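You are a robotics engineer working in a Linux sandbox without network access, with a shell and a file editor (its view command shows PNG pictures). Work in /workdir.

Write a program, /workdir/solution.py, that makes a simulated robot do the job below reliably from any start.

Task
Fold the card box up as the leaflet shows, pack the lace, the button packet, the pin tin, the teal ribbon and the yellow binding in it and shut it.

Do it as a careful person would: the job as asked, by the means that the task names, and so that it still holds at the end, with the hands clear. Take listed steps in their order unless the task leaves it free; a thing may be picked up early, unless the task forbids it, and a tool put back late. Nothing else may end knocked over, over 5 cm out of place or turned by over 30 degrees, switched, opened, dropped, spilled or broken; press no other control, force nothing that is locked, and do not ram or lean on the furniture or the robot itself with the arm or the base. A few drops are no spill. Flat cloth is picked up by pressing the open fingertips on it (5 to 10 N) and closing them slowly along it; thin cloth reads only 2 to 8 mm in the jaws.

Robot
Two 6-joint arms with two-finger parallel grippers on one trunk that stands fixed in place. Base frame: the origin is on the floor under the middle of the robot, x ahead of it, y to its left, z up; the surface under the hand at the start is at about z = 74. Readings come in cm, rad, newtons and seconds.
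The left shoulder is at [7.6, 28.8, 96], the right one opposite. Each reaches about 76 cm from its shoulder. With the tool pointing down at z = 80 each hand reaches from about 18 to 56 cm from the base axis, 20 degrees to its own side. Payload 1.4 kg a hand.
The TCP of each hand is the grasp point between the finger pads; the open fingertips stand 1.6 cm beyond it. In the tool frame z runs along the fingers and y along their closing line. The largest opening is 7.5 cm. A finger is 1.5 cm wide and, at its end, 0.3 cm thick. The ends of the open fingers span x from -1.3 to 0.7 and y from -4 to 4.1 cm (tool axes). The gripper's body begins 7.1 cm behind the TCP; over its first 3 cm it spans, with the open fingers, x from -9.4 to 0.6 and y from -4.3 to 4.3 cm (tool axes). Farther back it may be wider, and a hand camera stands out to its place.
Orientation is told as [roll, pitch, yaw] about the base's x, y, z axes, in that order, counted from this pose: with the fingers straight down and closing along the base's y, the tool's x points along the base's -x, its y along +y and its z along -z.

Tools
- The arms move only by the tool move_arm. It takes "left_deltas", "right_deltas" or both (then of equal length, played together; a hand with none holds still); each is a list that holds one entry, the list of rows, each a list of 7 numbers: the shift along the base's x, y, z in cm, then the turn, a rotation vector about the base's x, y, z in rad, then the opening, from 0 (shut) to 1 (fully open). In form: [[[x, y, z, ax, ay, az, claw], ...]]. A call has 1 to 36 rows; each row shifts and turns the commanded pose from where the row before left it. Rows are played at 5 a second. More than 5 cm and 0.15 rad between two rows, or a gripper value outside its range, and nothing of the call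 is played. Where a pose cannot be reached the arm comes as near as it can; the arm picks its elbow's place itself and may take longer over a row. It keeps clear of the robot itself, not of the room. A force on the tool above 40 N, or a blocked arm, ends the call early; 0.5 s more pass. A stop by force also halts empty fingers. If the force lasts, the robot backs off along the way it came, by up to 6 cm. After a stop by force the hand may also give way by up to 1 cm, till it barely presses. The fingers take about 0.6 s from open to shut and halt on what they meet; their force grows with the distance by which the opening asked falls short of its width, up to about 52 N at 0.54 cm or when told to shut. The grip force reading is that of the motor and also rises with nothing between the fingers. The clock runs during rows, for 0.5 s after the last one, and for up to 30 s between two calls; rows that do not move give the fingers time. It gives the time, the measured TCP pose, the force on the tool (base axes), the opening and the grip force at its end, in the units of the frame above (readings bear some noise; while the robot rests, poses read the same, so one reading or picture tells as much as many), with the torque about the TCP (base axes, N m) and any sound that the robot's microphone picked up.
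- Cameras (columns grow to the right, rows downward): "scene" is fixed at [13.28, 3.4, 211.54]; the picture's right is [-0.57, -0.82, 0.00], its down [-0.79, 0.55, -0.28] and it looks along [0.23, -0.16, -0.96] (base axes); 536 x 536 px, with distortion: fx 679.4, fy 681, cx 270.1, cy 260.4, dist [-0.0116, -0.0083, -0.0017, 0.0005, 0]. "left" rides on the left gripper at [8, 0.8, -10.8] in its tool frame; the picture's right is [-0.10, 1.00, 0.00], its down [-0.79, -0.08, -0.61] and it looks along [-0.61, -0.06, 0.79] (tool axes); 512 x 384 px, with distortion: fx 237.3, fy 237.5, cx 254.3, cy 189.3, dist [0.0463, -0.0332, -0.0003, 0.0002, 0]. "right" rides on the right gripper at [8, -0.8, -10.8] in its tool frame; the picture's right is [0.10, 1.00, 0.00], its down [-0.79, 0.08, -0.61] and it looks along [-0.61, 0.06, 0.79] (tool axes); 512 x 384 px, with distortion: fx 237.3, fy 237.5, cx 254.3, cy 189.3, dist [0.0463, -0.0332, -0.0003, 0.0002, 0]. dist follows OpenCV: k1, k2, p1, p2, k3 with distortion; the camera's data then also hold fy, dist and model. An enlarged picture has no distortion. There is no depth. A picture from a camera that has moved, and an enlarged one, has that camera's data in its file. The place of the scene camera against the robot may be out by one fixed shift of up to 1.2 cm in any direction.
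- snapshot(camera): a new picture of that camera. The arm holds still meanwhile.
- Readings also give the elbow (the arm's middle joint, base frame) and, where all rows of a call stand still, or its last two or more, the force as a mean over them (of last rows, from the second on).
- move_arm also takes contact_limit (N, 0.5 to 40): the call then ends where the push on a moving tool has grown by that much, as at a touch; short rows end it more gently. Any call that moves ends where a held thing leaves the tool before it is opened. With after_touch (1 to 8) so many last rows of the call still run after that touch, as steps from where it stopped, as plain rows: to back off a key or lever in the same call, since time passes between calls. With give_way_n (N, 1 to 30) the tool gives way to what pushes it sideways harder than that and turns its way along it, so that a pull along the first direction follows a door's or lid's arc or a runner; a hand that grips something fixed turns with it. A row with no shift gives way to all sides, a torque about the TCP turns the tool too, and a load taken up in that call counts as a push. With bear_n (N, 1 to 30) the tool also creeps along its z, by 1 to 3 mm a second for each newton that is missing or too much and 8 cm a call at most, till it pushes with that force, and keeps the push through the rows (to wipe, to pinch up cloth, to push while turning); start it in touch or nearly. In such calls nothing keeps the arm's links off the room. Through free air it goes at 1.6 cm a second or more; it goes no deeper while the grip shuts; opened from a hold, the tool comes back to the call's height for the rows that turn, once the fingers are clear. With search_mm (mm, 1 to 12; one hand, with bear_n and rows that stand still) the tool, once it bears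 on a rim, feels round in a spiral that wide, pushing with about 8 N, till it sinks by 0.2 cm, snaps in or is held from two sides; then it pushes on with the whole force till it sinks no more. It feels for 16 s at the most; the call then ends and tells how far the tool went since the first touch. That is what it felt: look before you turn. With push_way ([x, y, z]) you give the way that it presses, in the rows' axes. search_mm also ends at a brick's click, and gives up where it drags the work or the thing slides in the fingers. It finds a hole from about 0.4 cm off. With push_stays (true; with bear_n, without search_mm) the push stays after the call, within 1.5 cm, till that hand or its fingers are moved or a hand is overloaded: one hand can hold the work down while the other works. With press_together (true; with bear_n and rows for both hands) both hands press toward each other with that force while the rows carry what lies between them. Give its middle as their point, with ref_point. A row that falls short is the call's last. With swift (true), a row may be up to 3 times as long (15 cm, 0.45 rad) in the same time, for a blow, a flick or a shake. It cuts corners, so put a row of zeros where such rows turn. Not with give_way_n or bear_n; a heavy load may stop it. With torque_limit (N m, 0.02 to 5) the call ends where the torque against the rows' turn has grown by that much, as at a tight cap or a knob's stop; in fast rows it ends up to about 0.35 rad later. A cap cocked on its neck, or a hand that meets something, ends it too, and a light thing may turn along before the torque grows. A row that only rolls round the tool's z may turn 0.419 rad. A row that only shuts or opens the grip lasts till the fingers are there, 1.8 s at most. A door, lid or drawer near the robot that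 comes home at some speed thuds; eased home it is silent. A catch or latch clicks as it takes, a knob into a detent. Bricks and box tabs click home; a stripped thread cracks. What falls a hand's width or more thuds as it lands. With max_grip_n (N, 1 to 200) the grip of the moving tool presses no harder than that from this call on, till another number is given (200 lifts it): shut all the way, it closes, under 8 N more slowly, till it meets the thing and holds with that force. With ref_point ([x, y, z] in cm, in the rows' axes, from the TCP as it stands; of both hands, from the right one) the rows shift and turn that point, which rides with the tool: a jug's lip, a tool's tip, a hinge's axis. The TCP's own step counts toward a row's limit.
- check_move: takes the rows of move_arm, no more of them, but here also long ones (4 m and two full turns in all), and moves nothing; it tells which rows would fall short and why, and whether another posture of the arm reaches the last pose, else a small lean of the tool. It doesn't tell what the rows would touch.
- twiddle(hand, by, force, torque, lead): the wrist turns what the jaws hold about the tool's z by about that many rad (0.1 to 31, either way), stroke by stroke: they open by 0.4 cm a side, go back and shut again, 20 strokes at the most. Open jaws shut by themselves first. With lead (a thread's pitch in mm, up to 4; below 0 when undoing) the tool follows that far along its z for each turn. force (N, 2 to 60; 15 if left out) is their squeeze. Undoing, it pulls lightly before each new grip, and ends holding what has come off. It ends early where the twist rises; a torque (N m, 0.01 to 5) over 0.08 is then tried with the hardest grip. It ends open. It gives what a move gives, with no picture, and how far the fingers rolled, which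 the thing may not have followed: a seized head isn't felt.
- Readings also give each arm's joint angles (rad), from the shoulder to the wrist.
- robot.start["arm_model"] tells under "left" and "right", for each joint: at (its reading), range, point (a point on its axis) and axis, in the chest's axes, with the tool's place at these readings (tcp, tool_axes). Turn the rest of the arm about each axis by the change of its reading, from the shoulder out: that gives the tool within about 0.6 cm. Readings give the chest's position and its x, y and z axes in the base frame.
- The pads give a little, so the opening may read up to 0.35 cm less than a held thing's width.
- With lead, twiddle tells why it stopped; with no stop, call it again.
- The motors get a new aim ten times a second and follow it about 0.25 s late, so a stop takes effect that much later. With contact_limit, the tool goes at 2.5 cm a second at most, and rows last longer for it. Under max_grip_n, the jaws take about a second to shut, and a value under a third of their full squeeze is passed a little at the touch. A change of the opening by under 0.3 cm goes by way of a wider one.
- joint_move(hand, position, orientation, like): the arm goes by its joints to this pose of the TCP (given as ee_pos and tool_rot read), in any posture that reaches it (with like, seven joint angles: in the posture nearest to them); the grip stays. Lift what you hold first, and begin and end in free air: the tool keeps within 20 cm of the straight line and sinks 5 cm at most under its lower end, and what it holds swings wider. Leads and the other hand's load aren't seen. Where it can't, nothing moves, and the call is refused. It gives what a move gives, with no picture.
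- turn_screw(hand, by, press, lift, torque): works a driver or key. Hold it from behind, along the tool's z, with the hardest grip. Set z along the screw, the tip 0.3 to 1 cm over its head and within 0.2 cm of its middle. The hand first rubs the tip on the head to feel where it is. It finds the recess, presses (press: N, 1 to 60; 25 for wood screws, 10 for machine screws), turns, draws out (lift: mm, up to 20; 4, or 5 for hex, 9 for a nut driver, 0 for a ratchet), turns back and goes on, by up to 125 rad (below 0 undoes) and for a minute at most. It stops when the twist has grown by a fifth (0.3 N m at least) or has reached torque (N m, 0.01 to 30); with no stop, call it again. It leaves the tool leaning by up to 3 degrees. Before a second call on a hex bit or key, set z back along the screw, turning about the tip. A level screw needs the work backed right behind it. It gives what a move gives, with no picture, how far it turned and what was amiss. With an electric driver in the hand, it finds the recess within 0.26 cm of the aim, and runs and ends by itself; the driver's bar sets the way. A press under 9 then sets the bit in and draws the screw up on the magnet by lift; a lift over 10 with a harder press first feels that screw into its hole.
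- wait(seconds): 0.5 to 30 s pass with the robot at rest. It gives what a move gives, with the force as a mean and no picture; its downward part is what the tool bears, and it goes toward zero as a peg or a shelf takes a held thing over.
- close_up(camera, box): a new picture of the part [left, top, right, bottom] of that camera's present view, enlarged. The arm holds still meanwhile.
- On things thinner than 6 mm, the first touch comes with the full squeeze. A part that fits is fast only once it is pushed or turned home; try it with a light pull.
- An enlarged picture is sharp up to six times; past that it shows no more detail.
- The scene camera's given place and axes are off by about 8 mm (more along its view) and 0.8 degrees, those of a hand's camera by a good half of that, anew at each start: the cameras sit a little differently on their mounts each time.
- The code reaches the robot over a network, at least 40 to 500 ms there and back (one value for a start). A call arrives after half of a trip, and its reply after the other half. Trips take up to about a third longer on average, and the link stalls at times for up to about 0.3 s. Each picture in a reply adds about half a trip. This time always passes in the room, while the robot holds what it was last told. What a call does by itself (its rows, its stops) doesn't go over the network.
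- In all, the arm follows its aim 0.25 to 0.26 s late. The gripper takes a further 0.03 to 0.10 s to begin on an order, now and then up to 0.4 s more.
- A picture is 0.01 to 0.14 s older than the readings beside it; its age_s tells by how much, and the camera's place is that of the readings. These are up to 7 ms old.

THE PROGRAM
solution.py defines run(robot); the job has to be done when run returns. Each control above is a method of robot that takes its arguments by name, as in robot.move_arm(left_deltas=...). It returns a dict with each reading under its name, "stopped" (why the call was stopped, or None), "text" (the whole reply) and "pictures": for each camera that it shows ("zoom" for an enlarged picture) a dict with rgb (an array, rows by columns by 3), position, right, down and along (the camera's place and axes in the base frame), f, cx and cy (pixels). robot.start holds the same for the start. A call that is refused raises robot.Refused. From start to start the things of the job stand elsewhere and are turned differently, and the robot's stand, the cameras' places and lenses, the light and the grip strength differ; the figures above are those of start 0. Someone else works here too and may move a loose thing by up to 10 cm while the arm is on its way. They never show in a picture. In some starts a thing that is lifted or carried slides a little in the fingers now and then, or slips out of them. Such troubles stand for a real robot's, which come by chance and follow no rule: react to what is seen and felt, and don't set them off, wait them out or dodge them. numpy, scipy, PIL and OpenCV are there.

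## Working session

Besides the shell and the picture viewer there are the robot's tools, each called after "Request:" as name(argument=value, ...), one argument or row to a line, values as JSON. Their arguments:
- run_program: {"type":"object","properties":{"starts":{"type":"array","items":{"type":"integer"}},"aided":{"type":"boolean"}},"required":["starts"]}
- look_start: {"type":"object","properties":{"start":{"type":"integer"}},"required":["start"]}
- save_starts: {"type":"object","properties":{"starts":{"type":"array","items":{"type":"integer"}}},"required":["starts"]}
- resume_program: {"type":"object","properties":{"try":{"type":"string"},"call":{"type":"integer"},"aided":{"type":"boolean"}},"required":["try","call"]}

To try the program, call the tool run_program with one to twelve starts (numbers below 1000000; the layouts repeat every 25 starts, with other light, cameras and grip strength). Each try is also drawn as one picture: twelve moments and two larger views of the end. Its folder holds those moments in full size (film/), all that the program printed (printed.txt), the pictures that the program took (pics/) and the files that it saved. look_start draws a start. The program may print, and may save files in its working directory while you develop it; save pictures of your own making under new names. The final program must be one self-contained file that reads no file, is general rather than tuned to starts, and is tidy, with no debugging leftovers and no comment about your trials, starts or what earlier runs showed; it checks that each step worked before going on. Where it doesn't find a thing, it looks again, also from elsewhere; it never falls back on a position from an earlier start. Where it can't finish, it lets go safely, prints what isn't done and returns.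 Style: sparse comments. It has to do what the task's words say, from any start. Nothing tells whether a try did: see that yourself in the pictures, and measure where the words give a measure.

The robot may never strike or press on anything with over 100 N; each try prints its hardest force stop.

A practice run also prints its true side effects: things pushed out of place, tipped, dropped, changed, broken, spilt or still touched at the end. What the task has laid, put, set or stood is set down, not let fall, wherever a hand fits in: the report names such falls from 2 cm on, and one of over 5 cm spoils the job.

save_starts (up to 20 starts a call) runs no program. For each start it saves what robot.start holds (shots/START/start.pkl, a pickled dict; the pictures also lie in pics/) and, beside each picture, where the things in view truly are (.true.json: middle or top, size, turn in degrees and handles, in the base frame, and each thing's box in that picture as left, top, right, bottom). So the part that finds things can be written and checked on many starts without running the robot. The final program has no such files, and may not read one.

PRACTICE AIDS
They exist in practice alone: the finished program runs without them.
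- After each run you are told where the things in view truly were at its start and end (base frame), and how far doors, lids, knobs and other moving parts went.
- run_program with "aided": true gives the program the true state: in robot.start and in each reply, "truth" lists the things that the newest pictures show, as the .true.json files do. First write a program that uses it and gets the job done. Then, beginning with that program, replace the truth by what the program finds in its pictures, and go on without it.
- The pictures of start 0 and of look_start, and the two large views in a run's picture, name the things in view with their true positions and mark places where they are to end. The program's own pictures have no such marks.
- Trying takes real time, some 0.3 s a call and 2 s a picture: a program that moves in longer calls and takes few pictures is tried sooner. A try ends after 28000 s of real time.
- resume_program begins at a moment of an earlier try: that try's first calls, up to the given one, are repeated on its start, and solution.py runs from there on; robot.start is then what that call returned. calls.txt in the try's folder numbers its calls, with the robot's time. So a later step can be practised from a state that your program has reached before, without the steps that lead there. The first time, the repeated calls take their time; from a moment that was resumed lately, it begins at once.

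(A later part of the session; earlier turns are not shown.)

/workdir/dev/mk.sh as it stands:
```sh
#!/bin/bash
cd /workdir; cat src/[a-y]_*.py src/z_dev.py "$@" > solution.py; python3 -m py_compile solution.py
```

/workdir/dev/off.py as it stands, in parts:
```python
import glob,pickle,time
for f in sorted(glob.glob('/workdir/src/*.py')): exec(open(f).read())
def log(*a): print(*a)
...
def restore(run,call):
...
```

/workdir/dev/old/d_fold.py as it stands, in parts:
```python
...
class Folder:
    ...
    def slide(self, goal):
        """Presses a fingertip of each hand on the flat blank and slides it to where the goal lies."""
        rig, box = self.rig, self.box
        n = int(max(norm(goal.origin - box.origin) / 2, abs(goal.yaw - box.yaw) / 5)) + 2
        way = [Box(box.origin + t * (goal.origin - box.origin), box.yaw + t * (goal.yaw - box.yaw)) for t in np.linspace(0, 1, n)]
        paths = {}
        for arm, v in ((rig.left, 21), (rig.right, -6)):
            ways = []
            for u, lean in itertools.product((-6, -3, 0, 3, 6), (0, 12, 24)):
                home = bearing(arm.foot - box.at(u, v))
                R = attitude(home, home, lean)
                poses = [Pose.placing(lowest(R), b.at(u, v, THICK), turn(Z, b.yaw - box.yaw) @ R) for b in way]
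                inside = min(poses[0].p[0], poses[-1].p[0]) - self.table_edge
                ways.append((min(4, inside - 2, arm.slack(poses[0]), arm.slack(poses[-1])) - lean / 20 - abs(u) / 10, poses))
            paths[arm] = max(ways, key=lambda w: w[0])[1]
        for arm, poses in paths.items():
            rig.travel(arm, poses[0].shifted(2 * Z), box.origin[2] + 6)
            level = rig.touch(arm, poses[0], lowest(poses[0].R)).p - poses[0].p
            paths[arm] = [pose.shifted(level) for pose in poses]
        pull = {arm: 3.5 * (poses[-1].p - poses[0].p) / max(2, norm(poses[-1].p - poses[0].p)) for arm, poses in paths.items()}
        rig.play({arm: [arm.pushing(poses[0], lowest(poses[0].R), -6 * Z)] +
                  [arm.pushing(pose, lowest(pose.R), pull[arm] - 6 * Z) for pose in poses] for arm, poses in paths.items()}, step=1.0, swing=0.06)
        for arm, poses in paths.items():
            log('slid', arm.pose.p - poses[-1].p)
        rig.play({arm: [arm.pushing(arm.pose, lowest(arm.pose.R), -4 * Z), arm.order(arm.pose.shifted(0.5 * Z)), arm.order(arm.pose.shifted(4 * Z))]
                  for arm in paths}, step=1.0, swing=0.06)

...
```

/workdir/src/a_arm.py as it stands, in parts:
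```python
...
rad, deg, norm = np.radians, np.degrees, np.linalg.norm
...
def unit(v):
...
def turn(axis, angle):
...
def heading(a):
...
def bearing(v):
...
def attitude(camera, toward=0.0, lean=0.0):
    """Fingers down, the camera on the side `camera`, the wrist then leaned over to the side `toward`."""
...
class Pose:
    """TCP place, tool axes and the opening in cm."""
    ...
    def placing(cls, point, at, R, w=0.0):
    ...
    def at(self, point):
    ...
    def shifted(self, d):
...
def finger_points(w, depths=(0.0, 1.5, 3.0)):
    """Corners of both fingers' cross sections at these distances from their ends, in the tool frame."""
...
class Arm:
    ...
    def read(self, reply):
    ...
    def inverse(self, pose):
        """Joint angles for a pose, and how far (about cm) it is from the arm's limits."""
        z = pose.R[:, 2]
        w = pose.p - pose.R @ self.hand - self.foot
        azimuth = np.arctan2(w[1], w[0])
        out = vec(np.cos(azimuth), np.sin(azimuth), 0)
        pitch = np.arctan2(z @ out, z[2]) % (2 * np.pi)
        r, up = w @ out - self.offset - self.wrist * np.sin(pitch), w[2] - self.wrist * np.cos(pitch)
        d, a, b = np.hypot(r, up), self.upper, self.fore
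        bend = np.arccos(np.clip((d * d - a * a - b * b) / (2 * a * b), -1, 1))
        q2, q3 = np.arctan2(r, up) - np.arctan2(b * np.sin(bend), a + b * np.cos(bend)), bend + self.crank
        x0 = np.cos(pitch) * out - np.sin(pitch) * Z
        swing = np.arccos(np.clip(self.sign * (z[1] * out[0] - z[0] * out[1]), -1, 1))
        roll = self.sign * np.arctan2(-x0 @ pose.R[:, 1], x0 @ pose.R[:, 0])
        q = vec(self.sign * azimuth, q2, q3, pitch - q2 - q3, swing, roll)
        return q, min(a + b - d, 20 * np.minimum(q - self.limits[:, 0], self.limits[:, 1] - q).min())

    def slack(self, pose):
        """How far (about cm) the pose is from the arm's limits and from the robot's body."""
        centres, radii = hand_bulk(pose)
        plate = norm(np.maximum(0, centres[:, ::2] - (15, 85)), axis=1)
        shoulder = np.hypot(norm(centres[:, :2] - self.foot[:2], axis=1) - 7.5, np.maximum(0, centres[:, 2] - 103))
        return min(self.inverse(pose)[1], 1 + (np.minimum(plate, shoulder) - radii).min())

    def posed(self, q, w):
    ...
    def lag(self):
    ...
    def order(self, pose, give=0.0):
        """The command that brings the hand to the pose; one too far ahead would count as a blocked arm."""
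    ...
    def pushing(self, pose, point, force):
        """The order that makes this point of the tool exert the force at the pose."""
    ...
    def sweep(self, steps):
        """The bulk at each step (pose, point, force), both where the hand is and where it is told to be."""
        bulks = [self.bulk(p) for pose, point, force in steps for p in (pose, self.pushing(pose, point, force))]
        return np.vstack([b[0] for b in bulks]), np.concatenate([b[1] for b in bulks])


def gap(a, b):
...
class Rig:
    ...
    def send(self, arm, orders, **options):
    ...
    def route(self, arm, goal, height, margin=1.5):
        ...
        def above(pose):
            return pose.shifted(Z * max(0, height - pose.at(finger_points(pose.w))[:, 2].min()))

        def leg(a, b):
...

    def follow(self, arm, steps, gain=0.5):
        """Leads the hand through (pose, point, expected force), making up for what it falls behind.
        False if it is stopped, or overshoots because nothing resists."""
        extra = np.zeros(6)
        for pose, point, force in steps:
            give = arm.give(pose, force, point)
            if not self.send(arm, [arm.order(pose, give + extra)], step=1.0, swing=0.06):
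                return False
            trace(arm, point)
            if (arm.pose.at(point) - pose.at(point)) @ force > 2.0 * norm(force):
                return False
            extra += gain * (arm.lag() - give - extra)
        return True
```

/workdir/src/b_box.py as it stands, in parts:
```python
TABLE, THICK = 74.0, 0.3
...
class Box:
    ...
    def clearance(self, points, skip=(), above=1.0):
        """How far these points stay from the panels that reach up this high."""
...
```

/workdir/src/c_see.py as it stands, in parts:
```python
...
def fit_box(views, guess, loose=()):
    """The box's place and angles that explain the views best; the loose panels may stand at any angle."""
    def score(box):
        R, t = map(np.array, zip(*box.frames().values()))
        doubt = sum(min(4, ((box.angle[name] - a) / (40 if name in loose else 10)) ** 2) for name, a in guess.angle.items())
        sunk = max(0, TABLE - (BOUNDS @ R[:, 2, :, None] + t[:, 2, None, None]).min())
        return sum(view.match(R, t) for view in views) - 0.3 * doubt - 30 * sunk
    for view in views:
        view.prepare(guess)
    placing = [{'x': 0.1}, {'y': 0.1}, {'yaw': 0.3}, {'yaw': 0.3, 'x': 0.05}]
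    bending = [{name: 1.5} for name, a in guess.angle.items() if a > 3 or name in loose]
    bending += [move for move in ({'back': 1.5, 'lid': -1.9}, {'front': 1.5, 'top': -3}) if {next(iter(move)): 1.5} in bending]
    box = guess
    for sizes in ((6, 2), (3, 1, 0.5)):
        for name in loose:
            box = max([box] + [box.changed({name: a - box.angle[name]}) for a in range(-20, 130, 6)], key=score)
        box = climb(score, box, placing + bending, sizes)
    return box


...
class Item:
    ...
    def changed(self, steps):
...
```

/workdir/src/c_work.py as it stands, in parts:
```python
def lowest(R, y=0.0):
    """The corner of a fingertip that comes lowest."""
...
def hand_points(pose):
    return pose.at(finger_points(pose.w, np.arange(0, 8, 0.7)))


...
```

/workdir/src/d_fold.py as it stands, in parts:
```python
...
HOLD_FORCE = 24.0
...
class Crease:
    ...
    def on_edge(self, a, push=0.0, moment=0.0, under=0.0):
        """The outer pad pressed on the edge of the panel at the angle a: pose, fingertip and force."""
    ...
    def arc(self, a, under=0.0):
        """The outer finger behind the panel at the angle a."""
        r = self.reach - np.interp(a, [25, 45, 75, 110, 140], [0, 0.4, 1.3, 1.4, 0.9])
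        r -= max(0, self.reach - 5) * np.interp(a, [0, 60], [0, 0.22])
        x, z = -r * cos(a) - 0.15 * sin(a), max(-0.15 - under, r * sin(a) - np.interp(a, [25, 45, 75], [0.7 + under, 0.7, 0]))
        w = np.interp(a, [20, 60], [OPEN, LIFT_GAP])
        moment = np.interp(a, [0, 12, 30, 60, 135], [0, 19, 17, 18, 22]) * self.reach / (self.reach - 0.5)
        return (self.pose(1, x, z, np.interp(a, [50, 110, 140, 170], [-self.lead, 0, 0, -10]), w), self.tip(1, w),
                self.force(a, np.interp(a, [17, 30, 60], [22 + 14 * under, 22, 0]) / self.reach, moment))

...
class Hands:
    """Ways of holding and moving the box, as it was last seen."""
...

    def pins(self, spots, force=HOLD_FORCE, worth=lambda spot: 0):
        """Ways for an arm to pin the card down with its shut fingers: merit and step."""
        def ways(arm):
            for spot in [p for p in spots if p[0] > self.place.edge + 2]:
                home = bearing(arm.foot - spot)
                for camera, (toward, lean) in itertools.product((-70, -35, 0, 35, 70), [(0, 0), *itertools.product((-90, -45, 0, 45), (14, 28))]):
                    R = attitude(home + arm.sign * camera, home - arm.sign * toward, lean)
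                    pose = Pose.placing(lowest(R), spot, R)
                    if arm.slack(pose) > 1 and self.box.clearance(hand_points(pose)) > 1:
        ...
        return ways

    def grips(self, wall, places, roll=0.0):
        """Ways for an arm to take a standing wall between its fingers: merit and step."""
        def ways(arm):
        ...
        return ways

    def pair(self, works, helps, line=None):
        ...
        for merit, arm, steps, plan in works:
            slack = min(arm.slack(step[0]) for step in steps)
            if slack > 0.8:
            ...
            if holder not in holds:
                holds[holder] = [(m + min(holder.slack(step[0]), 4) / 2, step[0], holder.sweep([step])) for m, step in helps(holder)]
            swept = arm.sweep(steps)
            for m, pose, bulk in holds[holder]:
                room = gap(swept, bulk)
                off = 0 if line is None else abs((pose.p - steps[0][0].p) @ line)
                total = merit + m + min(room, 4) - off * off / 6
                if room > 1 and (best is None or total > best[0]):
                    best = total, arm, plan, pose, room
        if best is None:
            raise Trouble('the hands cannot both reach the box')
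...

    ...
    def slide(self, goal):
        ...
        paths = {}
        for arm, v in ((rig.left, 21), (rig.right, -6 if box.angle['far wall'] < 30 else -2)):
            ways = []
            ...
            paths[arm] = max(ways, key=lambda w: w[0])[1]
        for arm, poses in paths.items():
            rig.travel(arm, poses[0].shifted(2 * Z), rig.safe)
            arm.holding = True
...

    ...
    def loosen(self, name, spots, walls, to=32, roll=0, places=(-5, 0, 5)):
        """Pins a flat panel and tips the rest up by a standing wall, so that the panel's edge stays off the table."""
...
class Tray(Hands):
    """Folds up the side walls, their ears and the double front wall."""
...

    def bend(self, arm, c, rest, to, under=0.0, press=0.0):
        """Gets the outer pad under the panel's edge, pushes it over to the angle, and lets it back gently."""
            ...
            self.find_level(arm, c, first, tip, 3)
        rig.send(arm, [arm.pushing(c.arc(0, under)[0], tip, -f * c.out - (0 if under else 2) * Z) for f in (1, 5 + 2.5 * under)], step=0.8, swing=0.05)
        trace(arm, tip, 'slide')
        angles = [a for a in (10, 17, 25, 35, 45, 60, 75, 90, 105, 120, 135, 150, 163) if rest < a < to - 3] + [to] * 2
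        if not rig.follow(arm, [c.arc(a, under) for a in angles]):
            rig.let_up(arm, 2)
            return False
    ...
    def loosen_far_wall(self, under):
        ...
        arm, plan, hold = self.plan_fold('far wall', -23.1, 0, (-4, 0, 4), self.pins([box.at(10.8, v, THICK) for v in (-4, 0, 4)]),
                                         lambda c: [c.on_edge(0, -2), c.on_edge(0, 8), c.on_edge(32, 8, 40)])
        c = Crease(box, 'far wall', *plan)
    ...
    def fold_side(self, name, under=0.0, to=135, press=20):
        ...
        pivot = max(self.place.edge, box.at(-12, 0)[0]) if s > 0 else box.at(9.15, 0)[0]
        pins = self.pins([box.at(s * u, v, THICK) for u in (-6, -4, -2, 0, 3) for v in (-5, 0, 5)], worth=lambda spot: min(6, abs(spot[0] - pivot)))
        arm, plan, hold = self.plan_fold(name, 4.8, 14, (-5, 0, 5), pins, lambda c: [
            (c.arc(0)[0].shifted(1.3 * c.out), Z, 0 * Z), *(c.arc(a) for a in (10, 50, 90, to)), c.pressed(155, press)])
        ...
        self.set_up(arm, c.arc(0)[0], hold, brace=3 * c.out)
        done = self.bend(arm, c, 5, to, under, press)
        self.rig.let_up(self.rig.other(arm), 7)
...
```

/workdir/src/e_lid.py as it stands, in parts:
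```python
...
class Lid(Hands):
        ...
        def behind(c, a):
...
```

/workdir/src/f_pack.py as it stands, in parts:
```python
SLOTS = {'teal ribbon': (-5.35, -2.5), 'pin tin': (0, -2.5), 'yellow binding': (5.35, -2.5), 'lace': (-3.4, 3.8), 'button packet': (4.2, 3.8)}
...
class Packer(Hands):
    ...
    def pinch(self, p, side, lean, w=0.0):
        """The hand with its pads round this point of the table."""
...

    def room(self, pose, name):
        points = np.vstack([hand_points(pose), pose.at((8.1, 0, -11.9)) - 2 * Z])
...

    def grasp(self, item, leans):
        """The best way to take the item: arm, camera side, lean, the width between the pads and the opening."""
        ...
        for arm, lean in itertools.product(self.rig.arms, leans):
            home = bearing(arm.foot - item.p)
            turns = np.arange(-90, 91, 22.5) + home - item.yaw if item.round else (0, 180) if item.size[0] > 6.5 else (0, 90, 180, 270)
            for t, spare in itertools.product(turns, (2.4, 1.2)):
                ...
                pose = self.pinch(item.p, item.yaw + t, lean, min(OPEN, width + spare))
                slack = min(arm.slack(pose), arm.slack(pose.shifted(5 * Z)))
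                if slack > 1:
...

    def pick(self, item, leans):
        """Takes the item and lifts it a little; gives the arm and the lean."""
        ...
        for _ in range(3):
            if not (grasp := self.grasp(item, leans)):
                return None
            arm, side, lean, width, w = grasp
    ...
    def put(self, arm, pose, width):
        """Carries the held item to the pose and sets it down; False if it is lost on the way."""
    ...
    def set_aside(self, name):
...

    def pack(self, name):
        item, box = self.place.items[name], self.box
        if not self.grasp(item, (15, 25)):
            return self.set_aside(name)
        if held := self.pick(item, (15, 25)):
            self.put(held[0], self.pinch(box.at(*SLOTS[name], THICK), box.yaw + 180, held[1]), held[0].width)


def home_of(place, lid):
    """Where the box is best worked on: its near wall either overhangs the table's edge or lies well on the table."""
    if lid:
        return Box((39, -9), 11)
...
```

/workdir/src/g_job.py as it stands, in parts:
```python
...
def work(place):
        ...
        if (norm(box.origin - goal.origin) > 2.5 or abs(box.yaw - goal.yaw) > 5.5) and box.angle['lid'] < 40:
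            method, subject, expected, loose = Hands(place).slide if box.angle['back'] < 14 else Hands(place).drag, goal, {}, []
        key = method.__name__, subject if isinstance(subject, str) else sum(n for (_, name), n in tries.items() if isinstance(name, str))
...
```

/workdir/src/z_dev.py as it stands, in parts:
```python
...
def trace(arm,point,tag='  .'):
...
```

```bash
cd /workdir && cat > dev/ed.py <<'E'
def sub(f,a,b,n=1):
    s=open(f).read(); assert s.count(a)>=1,(f,a); assert n==0 or s.count(a)==n,(f,a,s.count(a)); open(f,'w').write(s.replace(a,b))
def span(f,a,b,new):
    s=open(f).read(); assert s.count(a)==1,(a,s.count(a)); i=s.index(a); j=s.index(b,i+1) if b else len(s); open(f,'w').write(s[:i]+new+s[j:])
A,B,C,W,D,L,P,G,Z=['/workdir/src/'+n for n in 'a_arm.py b_box.py c_see.py c_work.py d_fold.py e_lid.py f_pack.py g_job.py z_dev.py'.split()]
E
python3 - <<'E'
import sys; sys.path.insert(0,'dev')
from ed import *
sub(A,"""        return q, min(a + b - d, 20 * np.minimum(q - self.limits[:, 0], self.limits[:, 1] - q).min())
""","""        return q, min(a + b - d, self.margin(q))

    def margin(self, q):
        return 20 * np.minimum(q - self.limits[:, 0], self.limits[:, 1] - q).min()
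""")
sub(A,"""        return min(self.inverse(pose)[1], 1 + (np.minimum(plate, shoulder) - radii).min())
""","""        q, slack = self.inverse(pose)
        return min(slack, self.margin(q - self.error), 1 + (np.minimum(plate, shoulder) - radii).min())

    def ease(self, step):
        \"\"\"The slack of a step (pose, point, force), and of the order for it.\"\"\"
        slack = self.slack(step[0])
        return min(slack, 0.5 + self.inverse(self.pushing(*step))[1]) if slack > 0 and np.any(step[2]) else slack
""")
sub(A,"for p in (pose, self.pushing(pose, point, force))]","for p in (pose, self.order(pose), self.pushing(pose, point, force))]")
sub(A,"""            return pose.shifted(Z * max(0, height - pose.at(finger_points(pose.w))[:, 2].min()))
""","""            for lean in (0, 8, 16, 24, 0):
                high = Pose(pose.p, turn(np.cross(Z, heading(bearing(arm.foot - pose.p))), lean) @ pose.R, pose.w)
                high = high.shifted(Z * max(0, height - high.at(finger_points(pose.w))[:, 2].min()))
                if high.p[2] < pose.p[2] + 2 or arm.slack(high) > 1:
                    break
            return high
""")
span(A,"    def follow(self","@@@@" if 0 else None,'''    def follow(self, arm, steps, gain=0.5):
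        """Leads the hand through (pose, point, expected force), making up for what it falls behind.
        False if it is stopped, or overshoots because nothing resists."""
        extra = np.zeros(6)
        for pose, point, force in steps:
            give = arm.give(pose, force, point)
            if not self.send(arm, [arm.order(pose, give + extra)], step=1.0, swing=0.06):
                return False
            trace(arm, point)
            if (arm.pose.at(point) - pose.at(point)) @ force > 1.7 * norm(force):
                return False
            extra += gain * (arm.lag() - give - extra)
        return True
''')
sub(W,"""    return pose.at(finger_points(pose.w, np.arange(0, 8, 0.7)))
""","""    body = list(itertools.product(np.linspace(-9.4, 0.6, 6), (-4.3, -2, 0, 2, 4.3), [-7]))
    return pose.at(np.vstack([finger_points(pose.w, np.arange(0, 8, 0.7)), body]))
""")
span(D,"    def pins(self","    def grips(",'''    def pins(self, spots, force=HOLD_FORCE, worth=lambda spot: 0, states=()):
        """Ways for an arm to pin the card down with its shut fingers, clear of the box in these states too: merit and step."""
        def ways(arm):
            for spot in [p for p in spots if p[0] > self.place.edge + 2]:
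                home = bearing(arm.foot - spot)
                for camera, (toward, lean) in itertools.product((-70, -35, 0, 35, 70), [(0, 0), *itertools.product((-90, -45, 0, 45), (14, 28))]):
                    R = attitude(home + arm.sign * camera, home - arm.sign * toward, lean)
                    step = Pose.placing(lowest(R), spot, R), lowest(R), -force * Z
                    if arm.ease(step) > 1 and (room := min(box.clearance(hand_points(step[0])) for box in (self.box, *states))) > 1.3:
                        yield worth(spot) + min(room, 3) - lean / 15 - abs(camera) / 100, step
        return ways

''')
sub(D,"slack = min(arm.slack(step[0]) for step in steps)","slack = min(map(arm.ease, steps))")
sub(D,"""                holds[holder] = [(m + min(holder.slack(step[0]), 4) / 2, step[0], holder.sweep([step])) for m, step in helps(holder)]
""","""                holds[holder] = [(m + min(holder.slack(step[0]), 4) / 2, step[0], holder.sweep([step])) for m, step in helps(holder)]
""")
sub(D,"""                total = merit + m + min(room, 4) - off * off / 6
                if room > 1 and (best is None or total > best[0]):""","""                total = merit + m + min(room, 4) + 2 * min(room, 2.5) - off * off / 6
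                if room > 0.5 and (best is None or total > best[0]):""")
sub(D,"""                room = gap(swept, bulk)
                off = 0 if line is None else abs((pose.p - steps[0][0].p) @ line)
                total = merit + m + min(room, 4) + 2 * min(room, 2.5) - off * off / 6
                if room > 0.5 and (best is None or total > best[0]):
                    best = total, arm, plan, pose, room
""","""                total = merit + m - (0 if line is None else ((pose.p - steps[0][0].p) @ line) ** 2 / 6)
                if (best is None or total > best[0]) and (room := gap(swept, bulk)) > 0.5:
                    total -= max(0, 4 - room) + 2 * max(0, 2.5 - room)
                    if best is None or total > best[0]:
                        best = total, arm, plan, pose, room
""")
sub(D,"lambda c: [c.on_edge(0, -2), c.on_edge(0, 8), c.on_edge(32, 8, 40)])","lambda c: [c.on_edge(0, -2), c.on_edge(0, 8), c.on_edge(16, 8, 40), c.on_edge(32, 8, 40)])")
sub(D,"""worth=lambda spot: min(6, abs(spot[0] - pivot)))
""","""HOLD_FORCE,
                         lambda spot: min(4.5, abs(spot[0] - pivot)), [box.changed({name: a - box.angle[name]}) for a in (60, 90, 120, 155)])
""")
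sub(D,"for u in (-6, -4, -2, 0, 3) for v in (-5, 0, 5)], ","for u in (-6, -4, -2, 0) for v in (-5, 0, 5)], ")
sub(D,"self.force(a, np.interp(a, [17, 30, 60], [22 + 14 * under, 22, 0]) / self.reach, moment))","self.force(a, np.interp(a, [25, 40, 60], [38, 22, 0]) / self.reach, moment))")
sub(D,"""        rig.send(arm, [arm.pushing(c.arc(0, under)[0], tip, -f * c.out - (0 if under else 2) * Z) for f in (1, 5 + 2.5 * under)], step=0.8, swing=0.05)
        trace(arm, tip, 'slide')
        angles = [a for a in (10, 17, 25, 35, 45, 60, 75, 90, 105, 120, 135, 150, 163) if rest < a < to - 3] + [to] * 2
        if not rig.follow(arm, [c.arc(a, under) for a in angles]):
""","""        first = c.arc(0, under)[0]
        rig.send(arm, [arm.pushing(first, tip, -f * c.out - (0 if under else 2) * Z) for f in (1, 34 / c.reach)], step=0.8, swing=0.05, hold=1)
        trace(arm, tip, 'slide')
        found = (arm.pose.at(tip) - first.at(tip)) @ c.out + 0.2
        if c.reach < 5 and abs(found) < 1.5:
            c.point = c.point + found * c.out
        rig.send(arm, [arm.pushing(*c.arc(a, under)) for a in (10, 14, 18, 22, 26, 30, 35)], step=1.0, swing=0.06)
        trace(arm, tip, 'lifted')
        if not rig.follow(arm, [c.arc(a, under) for a in (42, 50, 62, 75, 90, 105, 120) if a < to - 3] + [c.arc(to)] * 2):
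""")
sub(D,"def bend(self, arm, c, rest, to,","def bend(self, arm, c, to,")
sub(D,"self.bend(arm, c, 5, ","self.bend(arm, c, ",2)
span(D,"        for arm, v in ((rig.left, 21)","        for arm, poses in paths.items():\n            rig.travel",'''        for arm, v in ((rig.left, 21), (rig.right, -6)):
            ways = []
            for u, lean in itertools.product((-6, -3, 0, 3, 6), (0, 12, 24)):
                home = bearing(arm.foot - box.at(u, v))
                R = attitude(home, home, lean)
                poses = [Pose.placing(lowest(R), b.at(u, v, THICK), turn(Z, b.yaw - box.yaw) @ R) for b in way]
                inside = min(poses[0].p[0], poses[-1].p[0]) - self.place.edge
                ease = min(arm.ease((pose, lowest(R), 4 * unit(shift) - 6 * Z)) for pose in (poses[0], poses[-1]))
                ways.append((min(4, inside - 2, ease, 4 * box.clearance(hand_points(poses[0])) - 2) - lean / 20 - abs(u) / 10, poses))
            paths[arm] = max(ways, key=lambda w: w[0])[1]
''')
sub(G,"Hands(place).slide if box.angle['back'] < 14 else Hands(place).drag","Hands(place).slide if box.angle['far wall'] < 55 else Hands(place).drag")
# packing lean
sub(P,"def grasp(self, item, leans):","def grasp(self, item, leans, packing=False):")
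sub(P,"""            home = bearing(arm.foot - item.p)
            turns =""","""            home, reach = bearing(arm.foot - item.p), arm.slack(self.slot(item.name, lean).shifted(8 * Z)) if packing else 9
            turns =""")
sub(P,"slack = min(arm.slack(pose), arm.slack(pose.shifted(5 * Z)))","slack = min(arm.slack(pose), arm.slack(pose.shifted(5 * Z)), reach - 1)")
sub(P,"""    def room(self, pose, name):""","""    def slot(self, name, lean):
        return self.pinch(self.box.at(*SLOTS[name], THICK), self.box.yaw + 180, lean)

    def room(self, pose, name):""")
sub(P,"def pick(self, item, leans):","def pick(self, item, leans, packing=False):")
sub(P,"if not (grasp := self.grasp(item, leans)):\n                return None","if not (grasp := self.grasp(item, leans, packing)):\n                return None")
span(P,"    def pack(self","\n\ndef home_of",'''    def pack(self, name):
        item, leans = self.place.items[name], (15, 22, 30)
        if not self.grasp(item, leans, True):
            return self.set_aside(name)
        if held := self.pick(item, leans, True):
            self.put(held[0], self.slot(name, held[1]), held[0].width)
''')
# vision: no free top before the lock
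sub(C,"""    bending += [move for move in ({'back': 1.5, 'lid': -1.9}, {'front': 1.5, 'top': -3}) if {next(iter(move)): 1.5} in bending]
""","""    bending += [{'back': 1.5, 'lid': -1.9}] * ({'back': 1.5} in bending)
""")
E
cat > /tmp/t8.py <<'E'
import sys,re; sys.path.insert(0,'dev')
from off import *
class Stop(Exception): pass
def su(self,*a,**k): raise Stop
Hands.set_up=su
for run,call in (('082_start14',123),('082_start13',161),('082_start17',155),('082_start6',83),('082_start19',126),('082_start0',185)):
    place=restore(run,call); print(run,place.box.origin,place.box.yaw,place.edge); t=time.time()
    for k,f in enumerate([lambda:Tray(place).loosen_far_wall(0),lambda:Tray(place).fold_side('far wall'),lambda:Tray(place).loosen('near wall',[(-10.7, v) for v in (-4, 0, 4)], ('far wall',)),lambda:Tray(place).fold_side('near wall',place.edge>24.5)]):
        if k==2: place.box.angle.update({'far wall':85,'far front ear':-15,'far back ear':-15})
        if k==2 and place.edge>24.5: continue
        try: f()
        except Stop: pass
        except Trouble as e: print(k,e)
    print(time.time()-t)
E
python3 /tmp/t8.py
```

```text
082_start14 [39.25 -8.34 74.  ] -1.008321426188733 23.0
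pair left [4, 1, 30, -23.1, 0] hold [11.08  3.51  1.9 ] [ 0.12  0.45 -0.88] room 2.6 merit 1.9
pair right [5, -1, -20, 4.8, 14] hold [-6.06 -4.48  1.91] [ 0.24 -0.05 -0.97] room 1.9 merit 3.7
pair right  hold [-10.7   4.    1.9] [ 0.  0. -1.] room 4.5 merit 6.3
pair left [0, 1, 30, 4.8, 14] hold [ 2.61 -5.22  1.86] [-0.2   0.42 -0.88] room 2.9 merit 0.6
15.622546195983887
082_start13 [37.56 -7.56 74.  ] -1.378450290944254 26.5
pair left [4, 1, 30, -23.1, 0] hold [11.1   3.52  1.9 ] [ 0.11  0.46 -0.88] room 3.0 merit 2.3
pair right [-5, 1, 30, 4.8, 14] hold [-6.5   5.55  1.82] [ 0.47 -0.05 -0.88] room 2.4 merit 4.3
pair left [0, 1, 30, 4.8, 14] hold [ 2.62 -5.2   1.86] [-0.22  0.42 -0.88] room 3.0 merit 0.8
15.674172401428223
082_start17 [38.49 -8.12 74.  ] 2.5238383433015983 17.0
pair right [4, -1, 30, -23.1, 0] hold [11.16  4.44  1.9 ] [ 0.06 -0.47 -0.88] room 3.4 merit 1.7
pair right [5, -1, -20, 4.8, 14] hold [-6.02 -4.48  1.91] [ 0.24 -0.06 -0.97] room 2.0 merit 4.6
pair right  hold [-10.7  -0.    1.9] [ 0.  0. -1.] room 5.0 merit 6.7
pair left [0, 1, 30, 4.8, 14] hold [ 2.21 -5.52  1.9 ] [ 0.15  0.44 -0.88] room 2.5 merit 0.7
13.187962532043457
082_start6 [37.68 -7.12 74.  ] 1.7527489036037411 32.0
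pair right [4, -1, 20, -23.1, 0] hold [11.17  4.72  1.75] [ 0.06 -0.47 -0.88] room 3.3 merit 2.9
pair right [5, -1, -20, 4.8, 14] hold [-2.76  0.16  1.8 ] [ 0.29 -0.37 -0.88] room 2.2 merit -1.2
pair right [-5, 1, -20, 4.8, 14] hold [2.42 0.38 1.9 ] [-0.02 -0.47 -0.88] room 3.3 merit 1.3
13.722100734710693
082_start19 [37.74 -8.27 74.  ] -0.5175928070370073 29.5
pair left [4, 1, 30, -23.1, 0] hold [11.07  3.23  1.75] [ 0.11  0.46 -0.88] room 2.5 merit 1.3
pair right [5, -1, -20, 4.8, 14] hold [-4.43 -4.4   1.82] [ 0.46 -0.1  -0.88] room 1.4 merit 1.1
pair left [0, 1, 30, 4.8, 14] hold [ 0.23 -5.78  1.75] [ 0.14  0.45 -0.88] room 2.5 merit 0.5
13.145142316818237
082_start0 [39.09 -8.2  74.  ] 2.2166228564516626 28.0
pair right [4, -1, 20, -23.1, 0] hold [11.18  4.72  1.75] [ 0.06 -0.47 -0.88] room 2.8 merit 1.5
pair right [5, -1, -20, 4.8, 14] hold [-6.4  -4.38  1.82] [ 0.46 -0.1  -0.88] room 2.5 merit 4.8
pair right [-5, 1, -20, 4.8, 14] hold [2.42 0.38 1.9 ] [-0.02 -0.47 -0.88] room 3.2 merit 1.5
14.296169996261597
```

```bash
cd /workdir && dev/mk.sh dev/cfg.py && cat dev/cfg.py && wc -l src/*.py && cat src/a_arm.py
```

```text
DEV.update(truth=True,tries=2)
   376 src/a_arm.py
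   105 src/b_box.py
   318 src/c_see.py
   123 src/c_work.py
   424 src/d_fold.py
   149 src/e_lid.py
   177 src/f_pack.py
   123 src/g_job.py
    83 src/z_dev.py
  1878 total
import itertools

import cv2
import numpy as np
from scipy.spatial.transform import Rotation

X, Y, Z = np.eye(3)
DOWN = np.diag([-1.0, 1.0, -1.0])
OPEN = 7.5
JOINT_STIFFNESS = np.array([8000.0, 8000, 8000, 1000, 1000, 1000])  # N cm per rad
rad, deg, norm = np.radians, np.degrees, np.linalg.norm


class Trouble(Exception):
    pass


def vec(*a):
    return np.array(a, float)


def unit(v):
    return np.asarray(v, float) / norm(v)


def sin(a):
    return np.sin(rad(a))


def cos(a):
    return np.cos(rad(a))


def wrap(a, period=360):
    return (a + period / 2) % period - period / 2


def rot(v):
    return cv2.Rodrigues(np.asarray(v, float))[0]


def turn(axis, angle):
    return rot(np.asarray(axis, float) * rad(angle))


def rotvec(R):
    return Rotation.from_matrix(R).as_rotvec()


def heading(a):
    return cos(a) * X + sin(a) * Y


def bearing(v):
    return deg(np.arctan2(v[1], v[0]))


def attitude(camera, toward=0.0, lean=0.0):
    """Fingers down, the camera on the side `camera`, the wrist then leaned over to the side `toward`."""
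    return turn(np.cross(Z, heading(toward)), lean) @ turn(Z, camera - 180) @ DOWN


class Pose:
    """TCP place, tool axes and the opening in cm."""

    def __init__(self, p, R, w=0.0):
        self.p, self.R, self.w = np.asarray(p, float), R, w

    @classmethod
    def placing(cls, point, at, R, w=0.0):
        return cls(at - R @ point, R, w)

    def at(self, point):
        return self.p + np.asarray(point, float) @ self.R.T

    def shifted(self, d):
        return Pose(self.p + d, self.R, self.w)

    def opened(self, w):
        return Pose(self.p, self.R, w)

    def toward(self, other, t):
        return Pose(self.p + t * (other.p - self.p), rot(t * rotvec(other.R @ self.R.T)) @ self.R,
                    self.w + t * (other.w - self.w))


def finger_points(w, depths=(0.0, 1.5, 3.0)):
    """Corners of both fingers' cross sections at these distances from their ends, in the tool frame."""
    return np.array([(x, s * (w / 2 + y), 1.6 - d) for d in depths for s in (-1, 1)
                     for x in (0.6, -0.5 - d) for y in (0, 0.3 + 0.34 * d)])


def finger_section(R, height, w=0.0):
    """The fingers' level cross section this high above their ends, as offsets from the TCP."""
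    low, high = finger_points(w, [0]) @ R.T, finger_points(w, [1]) @ R.T
    return low + (high - low) * ((1.6 * R[2, 2] + height - low[:, 2]) / (high - low)[:, 2])[:, None]


def hand_bulk(pose):
    """Spheres round the hand: centres and radii."""
    y = pose.w / 2
    half = [(0, y, 0.5, 1), (-1.6, y, -3.1, 1.2), (-3.9, y, -3.7, 1), (-5, 2.4, -10.1, 1.7), (-8.3, 2.4, -7.3, 1.7), (-1.1, 2.6, -7.9, 1.7)]
    balls = np.array(half + [(x, -y, z, r) for x, y, z, r in half] +
                     [(-4.6, 0, -8, 3), (-8, 0, -10.2, 1.6), (-4.8, 0, -15, 2.7), (0.4, 0, -11.6, 1.6), (4, 0, -12, 1), (8.1, 0, -11.9, 1.8)])
    return pose.at(balls[:, :3]), balls[:, 3]


class Arm:
    def __init__(self, name, start):
        self.name, self.sign = name, 1.0 if name == 'right' else -1.0
        model, chest = start['arm_model'][name], np.array(start['chest position'])
        self.live = [0, 1, 3, 4, 5, 6]
        self.home, self.limits = np.array(model['at'])[self.live], np.array(model['range'])[self.live]
        self.points = np.array(model['point'])[self.live] + chest
        self.axes = np.array([unit(model['axis'][i]) for i in self.live])
        self.tcp = np.array(model['tcp']) + chest
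        self.tool = Rotation.from_matrix(np.array(model['tool_axes']).T).as_matrix()
        tcp, _, pts, _ = self.forward(np.zeros(6))
        self.foot = vec(*pts[0, :2], pts[1, 2])
        self.offset, self.upper = pts[1, 0] - pts[0, 0], pts[2, 2] - pts[1, 2]
        fore = pts[3] - pts[2]
        self.fore, self.crank = norm(fore[::2]), np.arctan2(-fore[0], fore[2])
        self.wrist = pts[4, 2] - pts[3, 2]
        self.hand = vec(tcp[0] - pts[5, 0], 0, abs(tcp[1] - pts[0, 1]))
        self.error = np.zeros(6)  # true joint angles less their readings
        self.holding = False
        self.read(start)
        self.sent = self.reading

    def read(self, reply):
        R = Rotation.from_euler('xyz', reply[self.name + '_tool_rot']).as_matrix() @ DOWN
        self.reading = Pose(reply[self.name + '_ee_pos'], R, reply[self.name + '_gripper_width'])
        self.q = self.inverse(self.reading)[0]
        self.width = self.reading.w

    def forward(self, q):
        R, t, pts, axes = np.eye(3), np.zeros(3), [], []
        for p, a, d in zip(self.points, self.axes, q - self.home):
            pts.append(R @ p + t)
            axes.append(R @ a)
            S = rot(a * d)
            t, R = t + R @ (p - S @ p), R @ S
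        return R @ self.tcp + t, R @ self.tool, np.array(pts), np.array(axes)

    def inverse(self, pose):
        """Joint angles for a pose, and how far (about cm) it is from the arm's limits."""
        z = pose.R[:, 2]
        w = pose.p - pose.R @ self.hand - self.foot
        azimuth = np.arctan2(w[1], w[0])
        out = vec(np.cos(azimuth), np.sin(azimuth), 0)
        pitch = np.arctan2(z @ out, z[2]) % (2 * np.pi)
        r, up = w @ out - self.offset - self.wrist * np.sin(pitch), w[2] - self.wrist * np.cos(pitch)
        d, a, b = np.hypot(r, up), self.upper, self.fore
        bend = np.arccos(np.clip((d * d - a * a - b * b) / (2 * a * b), -1, 1))
        q2, q3 = np.arctan2(r, up) - np.arctan2(b * np.sin(bend), a + b * np.cos(bend)), bend + self.crank
        x0 = np.cos(pitch) * out - np.sin(pitch) * Z
        swing = np.arccos(np.clip(self.sign * (z[1] * out[0] - z[0] * out[1]), -1, 1))
        roll = self.sign * np.arctan2(-x0 @ pose.R[:, 1], x0 @ pose.R[:, 0])
        q = vec(self.sign * azimuth, q2, q3, pitch - q2 - q3, swing, roll)
        return q, min(a + b - d, self.margin(q))

    def margin(self, q):
        return 20 * np.minimum(q - self.limits[:, 0], self.limits[:, 1] - q).min()

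    def slack(self, pose):
        """How far (about cm) the pose is from the arm's limits and from the robot's body."""
        centres, radii = hand_bulk(pose)
        plate = norm(np.maximum(0, centres[:, ::2] - (15, 85)), axis=1)
        shoulder = np.hypot(norm(centres[:, :2] - self.foot[:2], axis=1) - 7.5, np.maximum(0, centres[:, 2] - 103))
        q, slack = self.inverse(pose)
        return min(slack, self.margin(q - self.error), 1 + (np.minimum(plate, shoulder) - radii).min())

    def ease(self, step):
        """The slack of a step (pose, point, force), and of the order for it."""
        slack = self.slack(step[0])
        return min(slack, 0.5 + self.inverse(self.pushing(*step))[1]) if slack > 0 and np.any(step[2]) else slack

    def posed(self, q, w):
        return Pose(*self.forward(q)[:2], w)

    @property
    def pose(self):
        return self.posed(self.q + self.error, self.width)

    def give(self, pose, force, point):
        """How far the soft joints yield while this point of the tool exerts the force."""
        _, _, pts, axes = self.forward(self.inverse(pose)[0])
        return np.cross(axes, pose.at(point) - pts) @ force / JOINT_STIFFNESS

    def lag(self):
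        return self.inverse(self.sent)[0] - self.q

    def felt(self, point):
        """The force that this point of the tool exerts, judged by the joints' lag."""
        p, R, pts, axes = self.forward(self.q)
        root = np.sqrt(JOINT_STIFFNESS)
        return np.linalg.lstsq(np.cross(axes, p + R @ point - pts) / root[:, None], self.lag() * root, rcond=None)[0]

    def order(self, pose, give=0.0):
        """The command that brings the hand to the pose; one too far ahead would count as a blocked arm."""
        q = self.inverse(pose)[0] - self.error
        if np.any(give):
            here, ahead = self.posed(q, 0), self.posed(q + give, 0)
            q = q + give / max(1, np.abs(give).max() / 0.3, norm(ahead.p - here.p) / 10.3,
                               norm(rotvec(ahead.R @ here.R.T)) / 0.37)
        return self.posed(q, pose.w)

    def step_to(self, order):
        row = [*(order.p - self.sent.p), *rotvec(order.R @ self.sent.R.T), np.clip(order.w / OPEN, 0, 1)]
        self.sent = order
        return [float(a) for a in row]

    def pushing(self, pose, point, force):
        """The order that makes this point of the tool exert the force at the pose."""
        return self.order(pose, self.give(pose, force, point))

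    def bulk(self, pose):
        """Spheres round the hand, wrist and forearm."""
        _, _, pts, axes = self.forward(self.inverse(pose)[0])
        centres, radii = hand_bulk(pose)
        out = axes[4] * np.sign(axes[4] @ (pts[4] - pts[3]))
        wrist = [pts[4] + 2.8 * out, pts[4], 0.7 * (pts[4] - 4 * out) + 0.3 * pts[3]]
        return np.vstack([centres, wrist, np.linspace(pts[3], pts[2], 5)]), np.r_[radii, 3.6, 2.7, 3.7, 5.2, 3.9, 3.5, 4.2, 6]

    def shapes(self, eye):
        """Point sets whose hulls cover the arm in a picture taken from the eye."""
        pose, joints = self.pose, self.forward(self.q)[2]
        centres, radii = self.bulk(pose)
        ball = np.array([unit(p) for p in itertools.product((-1, 0, 1), repeat=3) if any(p)])
        fingers = pose.at(np.vstack([finger_points(pose.w + 0.2, (-0.2, 3, 6.8)), finger_points(pose.w - 0.3, (0, 8.7))]))
        shapes = [fingers[side * (fingers - pose.p) @ pose.R[:, 1] > -0.2] for side in (-1, 1)]
        shapes.append(pose.at(list(itertools.product((-9.6, 0.8), (-4.6, 4.6), (-6.9, -12)))))
        if norm(eye - centres[17]) > 5:
            links = ((centres[17], 2, centres[15], 2), (pose.at((-4.6, 0, -10)), 5, joints[4], 6), (joints[4], 6, joints[3], 6),
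                     (joints[3], 5.5, joints[2], 6.5), (joints[2], 6.5, joints[1], 6.5), (joints[1], 7.5, self.foot - 10 * Z, 7.5))
            shapes += [np.vstack([a + r * ball, b + s * ball]) for a, r, b, s in links]
        return shapes

    def sweep(self, steps):
        """The bulk at each step (pose, point, force), both where the hand is and where it is told to be."""
        bulks = [self.bulk(p) for pose, point, force in steps for p in (pose, self.order(pose), self.pushing(pose, point, force))]
        return np.vstack([b[0] for b in bulks]), np.concatenate([b[1] for b in bulks])


def gap(a, b):
    return (norm(a[0][:, None] - b[0], axis=2) - a[1][:, None] - b[1]).min()


class Rig:
    def __init__(self, robot):
        self.robot, self.reply, self.safe, self.clicks = robot, robot.start, 83.0, 0
        self.left, self.right = self.arms = Arm('left', robot.start), Arm('right', robot.start)

    def other(self, arm):
        return self.left if arm is self.right else self.right

    def note(self, reply):
        self.clicks += sum(line.count('click') for line in reply['text'].splitlines() if line.startswith('heard'))
        if 'left_ee_pos' in reply:
            self.reply = reply
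            for arm in self.arms:
                arm.read(reply)
        return reply

    def play(self, paths, step=2.0, swing=0.12, hold=0, snap=False, **options):
        """Plays straight lines through each arm's orders; False if the robot stopped or fell short."""
        rows, last = [], [arm.sent for arm in paths]
        for goals in zip(*paths.values()):
            n = max(1, *(int(np.ceil(max(norm(b.p - a.p) / step, norm(rotvec(b.R @ a.R.T)) / swing))) for a, b in zip(last, goals)))
            rows += [[a.opened(b.w if snap else a.w).toward(b, (k + 1) / n) for a, b in zip(last, goals)] for k in range(n)]
            last = goals
        rows += [last] * hold
        for i in range(0, len(rows), 36):
            deltas = {arm.name + '_deltas': [[arm.step_to(row[k]) for row in rows[i:i + 36]]] for k, arm in enumerate(paths)}
            reply = self.note(self.robot.move_arm(**deltas, **options))
            if reply['stopped'] or 'as far as' in reply['text']:
                for arm in self.arms if reply['stopped'] else paths:
                    arm.sent = arm.reading.opened(arm.sent.w)
                return False
        return True

    def send(self, arm, orders, **options):
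        return self.play({arm: orders}, **options)

    def go(self, arm, *poses, **options):
        return self.send(arm, [arm.order(p) for p in poses], **options)

    def route(self, arm, goal, height, margin=1.5):
        """Poses that lead to the goal at the height or above and round the other arm, or None."""
        def above(pose):
            for lean in (0, 8, 16, 24, 0):
                high = Pose(pose.p, turn(np.cross(Z, heading(bearing(arm.foot - pose.p))), lean) @ pose.R, pose.w)
                high = high.shifted(Z * max(0, height - high.at(finger_points(pose.w))[:, 2].min()))
                if high.p[2] < pose.p[2] + 2 or arm.slack(high) > 1:
                    break
            return high

        def leg(a, b):
            return [above(arm.posed(q, goal.w)) for q in np.linspace(a, b, int(np.abs(b - a).max() / 0.15) + 2)[1:]]
        other = self.other(arm)
        taken = other.bulk(other.pose), other.bulk(other.sent)
        here = arm.pose.opened(arm.sent.w)

        def room(pose):
            bulk = arm.bulk(pose)
            return min(gap(bulk, taken[0]), gap(bulk, taken[1]), arm.slack(pose) + 1)
        need = min(margin, room(here) - 0.2, room(goal) - 0.2)
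        qa, qb = arm.inverse(above(here))[0], arm.inverse(above(goal))[0]
        random = np.random.default_rng(0)
        for spread in np.linspace(0, 1, 120):
            via = qa + (qb - qa) * (0.5 + random.choice((-0.5, 0.5), 6) * (spread > 0) * random.random(6) ** 0.5)
            via += spread * random.normal((-0.2, 0, 0, 0, 0, 0), (0.3, 0.3, 0.3, 0.3, 0.2, 0.5))
            way = leg(qa, via) + leg(via, qb)
            if all(room(pose) > need for pose in way[:-1]):
                return [above(here), *way, goal]

    def travel(self, arm, goal, height, room=5.0):
        """Brings the hand to the goal; the other arm makes way unless it holds something."""
        other = self.other(arm)
        if not other.holding and gap(arm.bulk(goal), other.bulk(other.pose)) < room:
            self.park(other)
        for attempt in range(3):
            way = self.route(arm, goal, height, 2.5 + attempt) or self.route(arm, goal, height, 1.2)
            if (way is None or attempt) and not other.holding:
                self.park(other)
                way = self.route(arm, goal, height, 2.5)
            if way and self.go(arm, *way, step=4.5, swing=0.14, snap=True):
                return
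        raise Trouble('the %s hand cannot get where it is needed' % arm.name)

    def park(self, arm):
        goal = Pose(vec(27, -34 * arm.sign, max(94, self.safe + 2)), attitude(180 + 10 * arm.sign), arm.sent.w)
        if way := self.route(arm, goal, self.safe, 2.5) or self.route(arm, goal, self.safe, 1.0):
            self.go(arm, *way, step=4.5, swing=0.14)

    def squeeze(self, arm, force):
        self.send(arm, [arm.sent.opened(0)], max_grip_n=force)
        self.send(arm, [arm.sent], hold=1)

    def settle(self, arm, pose, rounds=2):
        """Takes up the joints' friction, so that the hand truly stands at the pose."""
        for _ in range(rounds):
            if norm(arm.pose.p - pose.p) < 0.15:
                break
            self.send(arm, [arm.order(pose, 0.8 * arm.lag())])

    def touch(self, arm, pose, point, depth=1.8):
        """Lowers the hand until it bears lightly on what lies under the point; gives the pose there."""
        self.go(arm, pose.shifted(0.5 * Z), step=1.0)
        for down in np.arange(0.3, depth, 0.45):
            before = arm.pose.at(point)[2]
            self.go(arm, pose.shifted(-down * Z), step=0.4)
            if before - arm.pose.at(point)[2] < 0.15:
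                break
        return arm.pose.opened(pose.w)

    def bear(self, arm, pose, point, force, **options):
        return self.send(arm, [arm.pushing(pose, point, force)], step=0.8, swing=0.05, **options)

    def let_up(self, arm, by=3.0):
        here, arm.holding = arm.pose.opened(arm.sent.w), False
        return self.go(arm, here.shifted(0.5 * Z), here.shifted(by * Z), step=2.0, swing=0.08)

    def follow(self, arm, steps, gain=0.5):
        """Leads the hand through (pose, point, expected force), making up for what it falls behind.
        False if it is stopped, or overshoots because nothing resists."""
        extra = np.zeros(6)
        for pose, point, force in steps:
            give = arm.give(pose, force, point)
            if not self.send(arm, [arm.order(pose, give + extra)], step=1.0, swing=0.06):
                return False
            trace(arm, point)
            if (arm.pose.at(point) - pose.at(point)) @ force > 1.7 * norm(force):
                return False
            extra += gain * (arm.lag() - give - extra)
        return True
```

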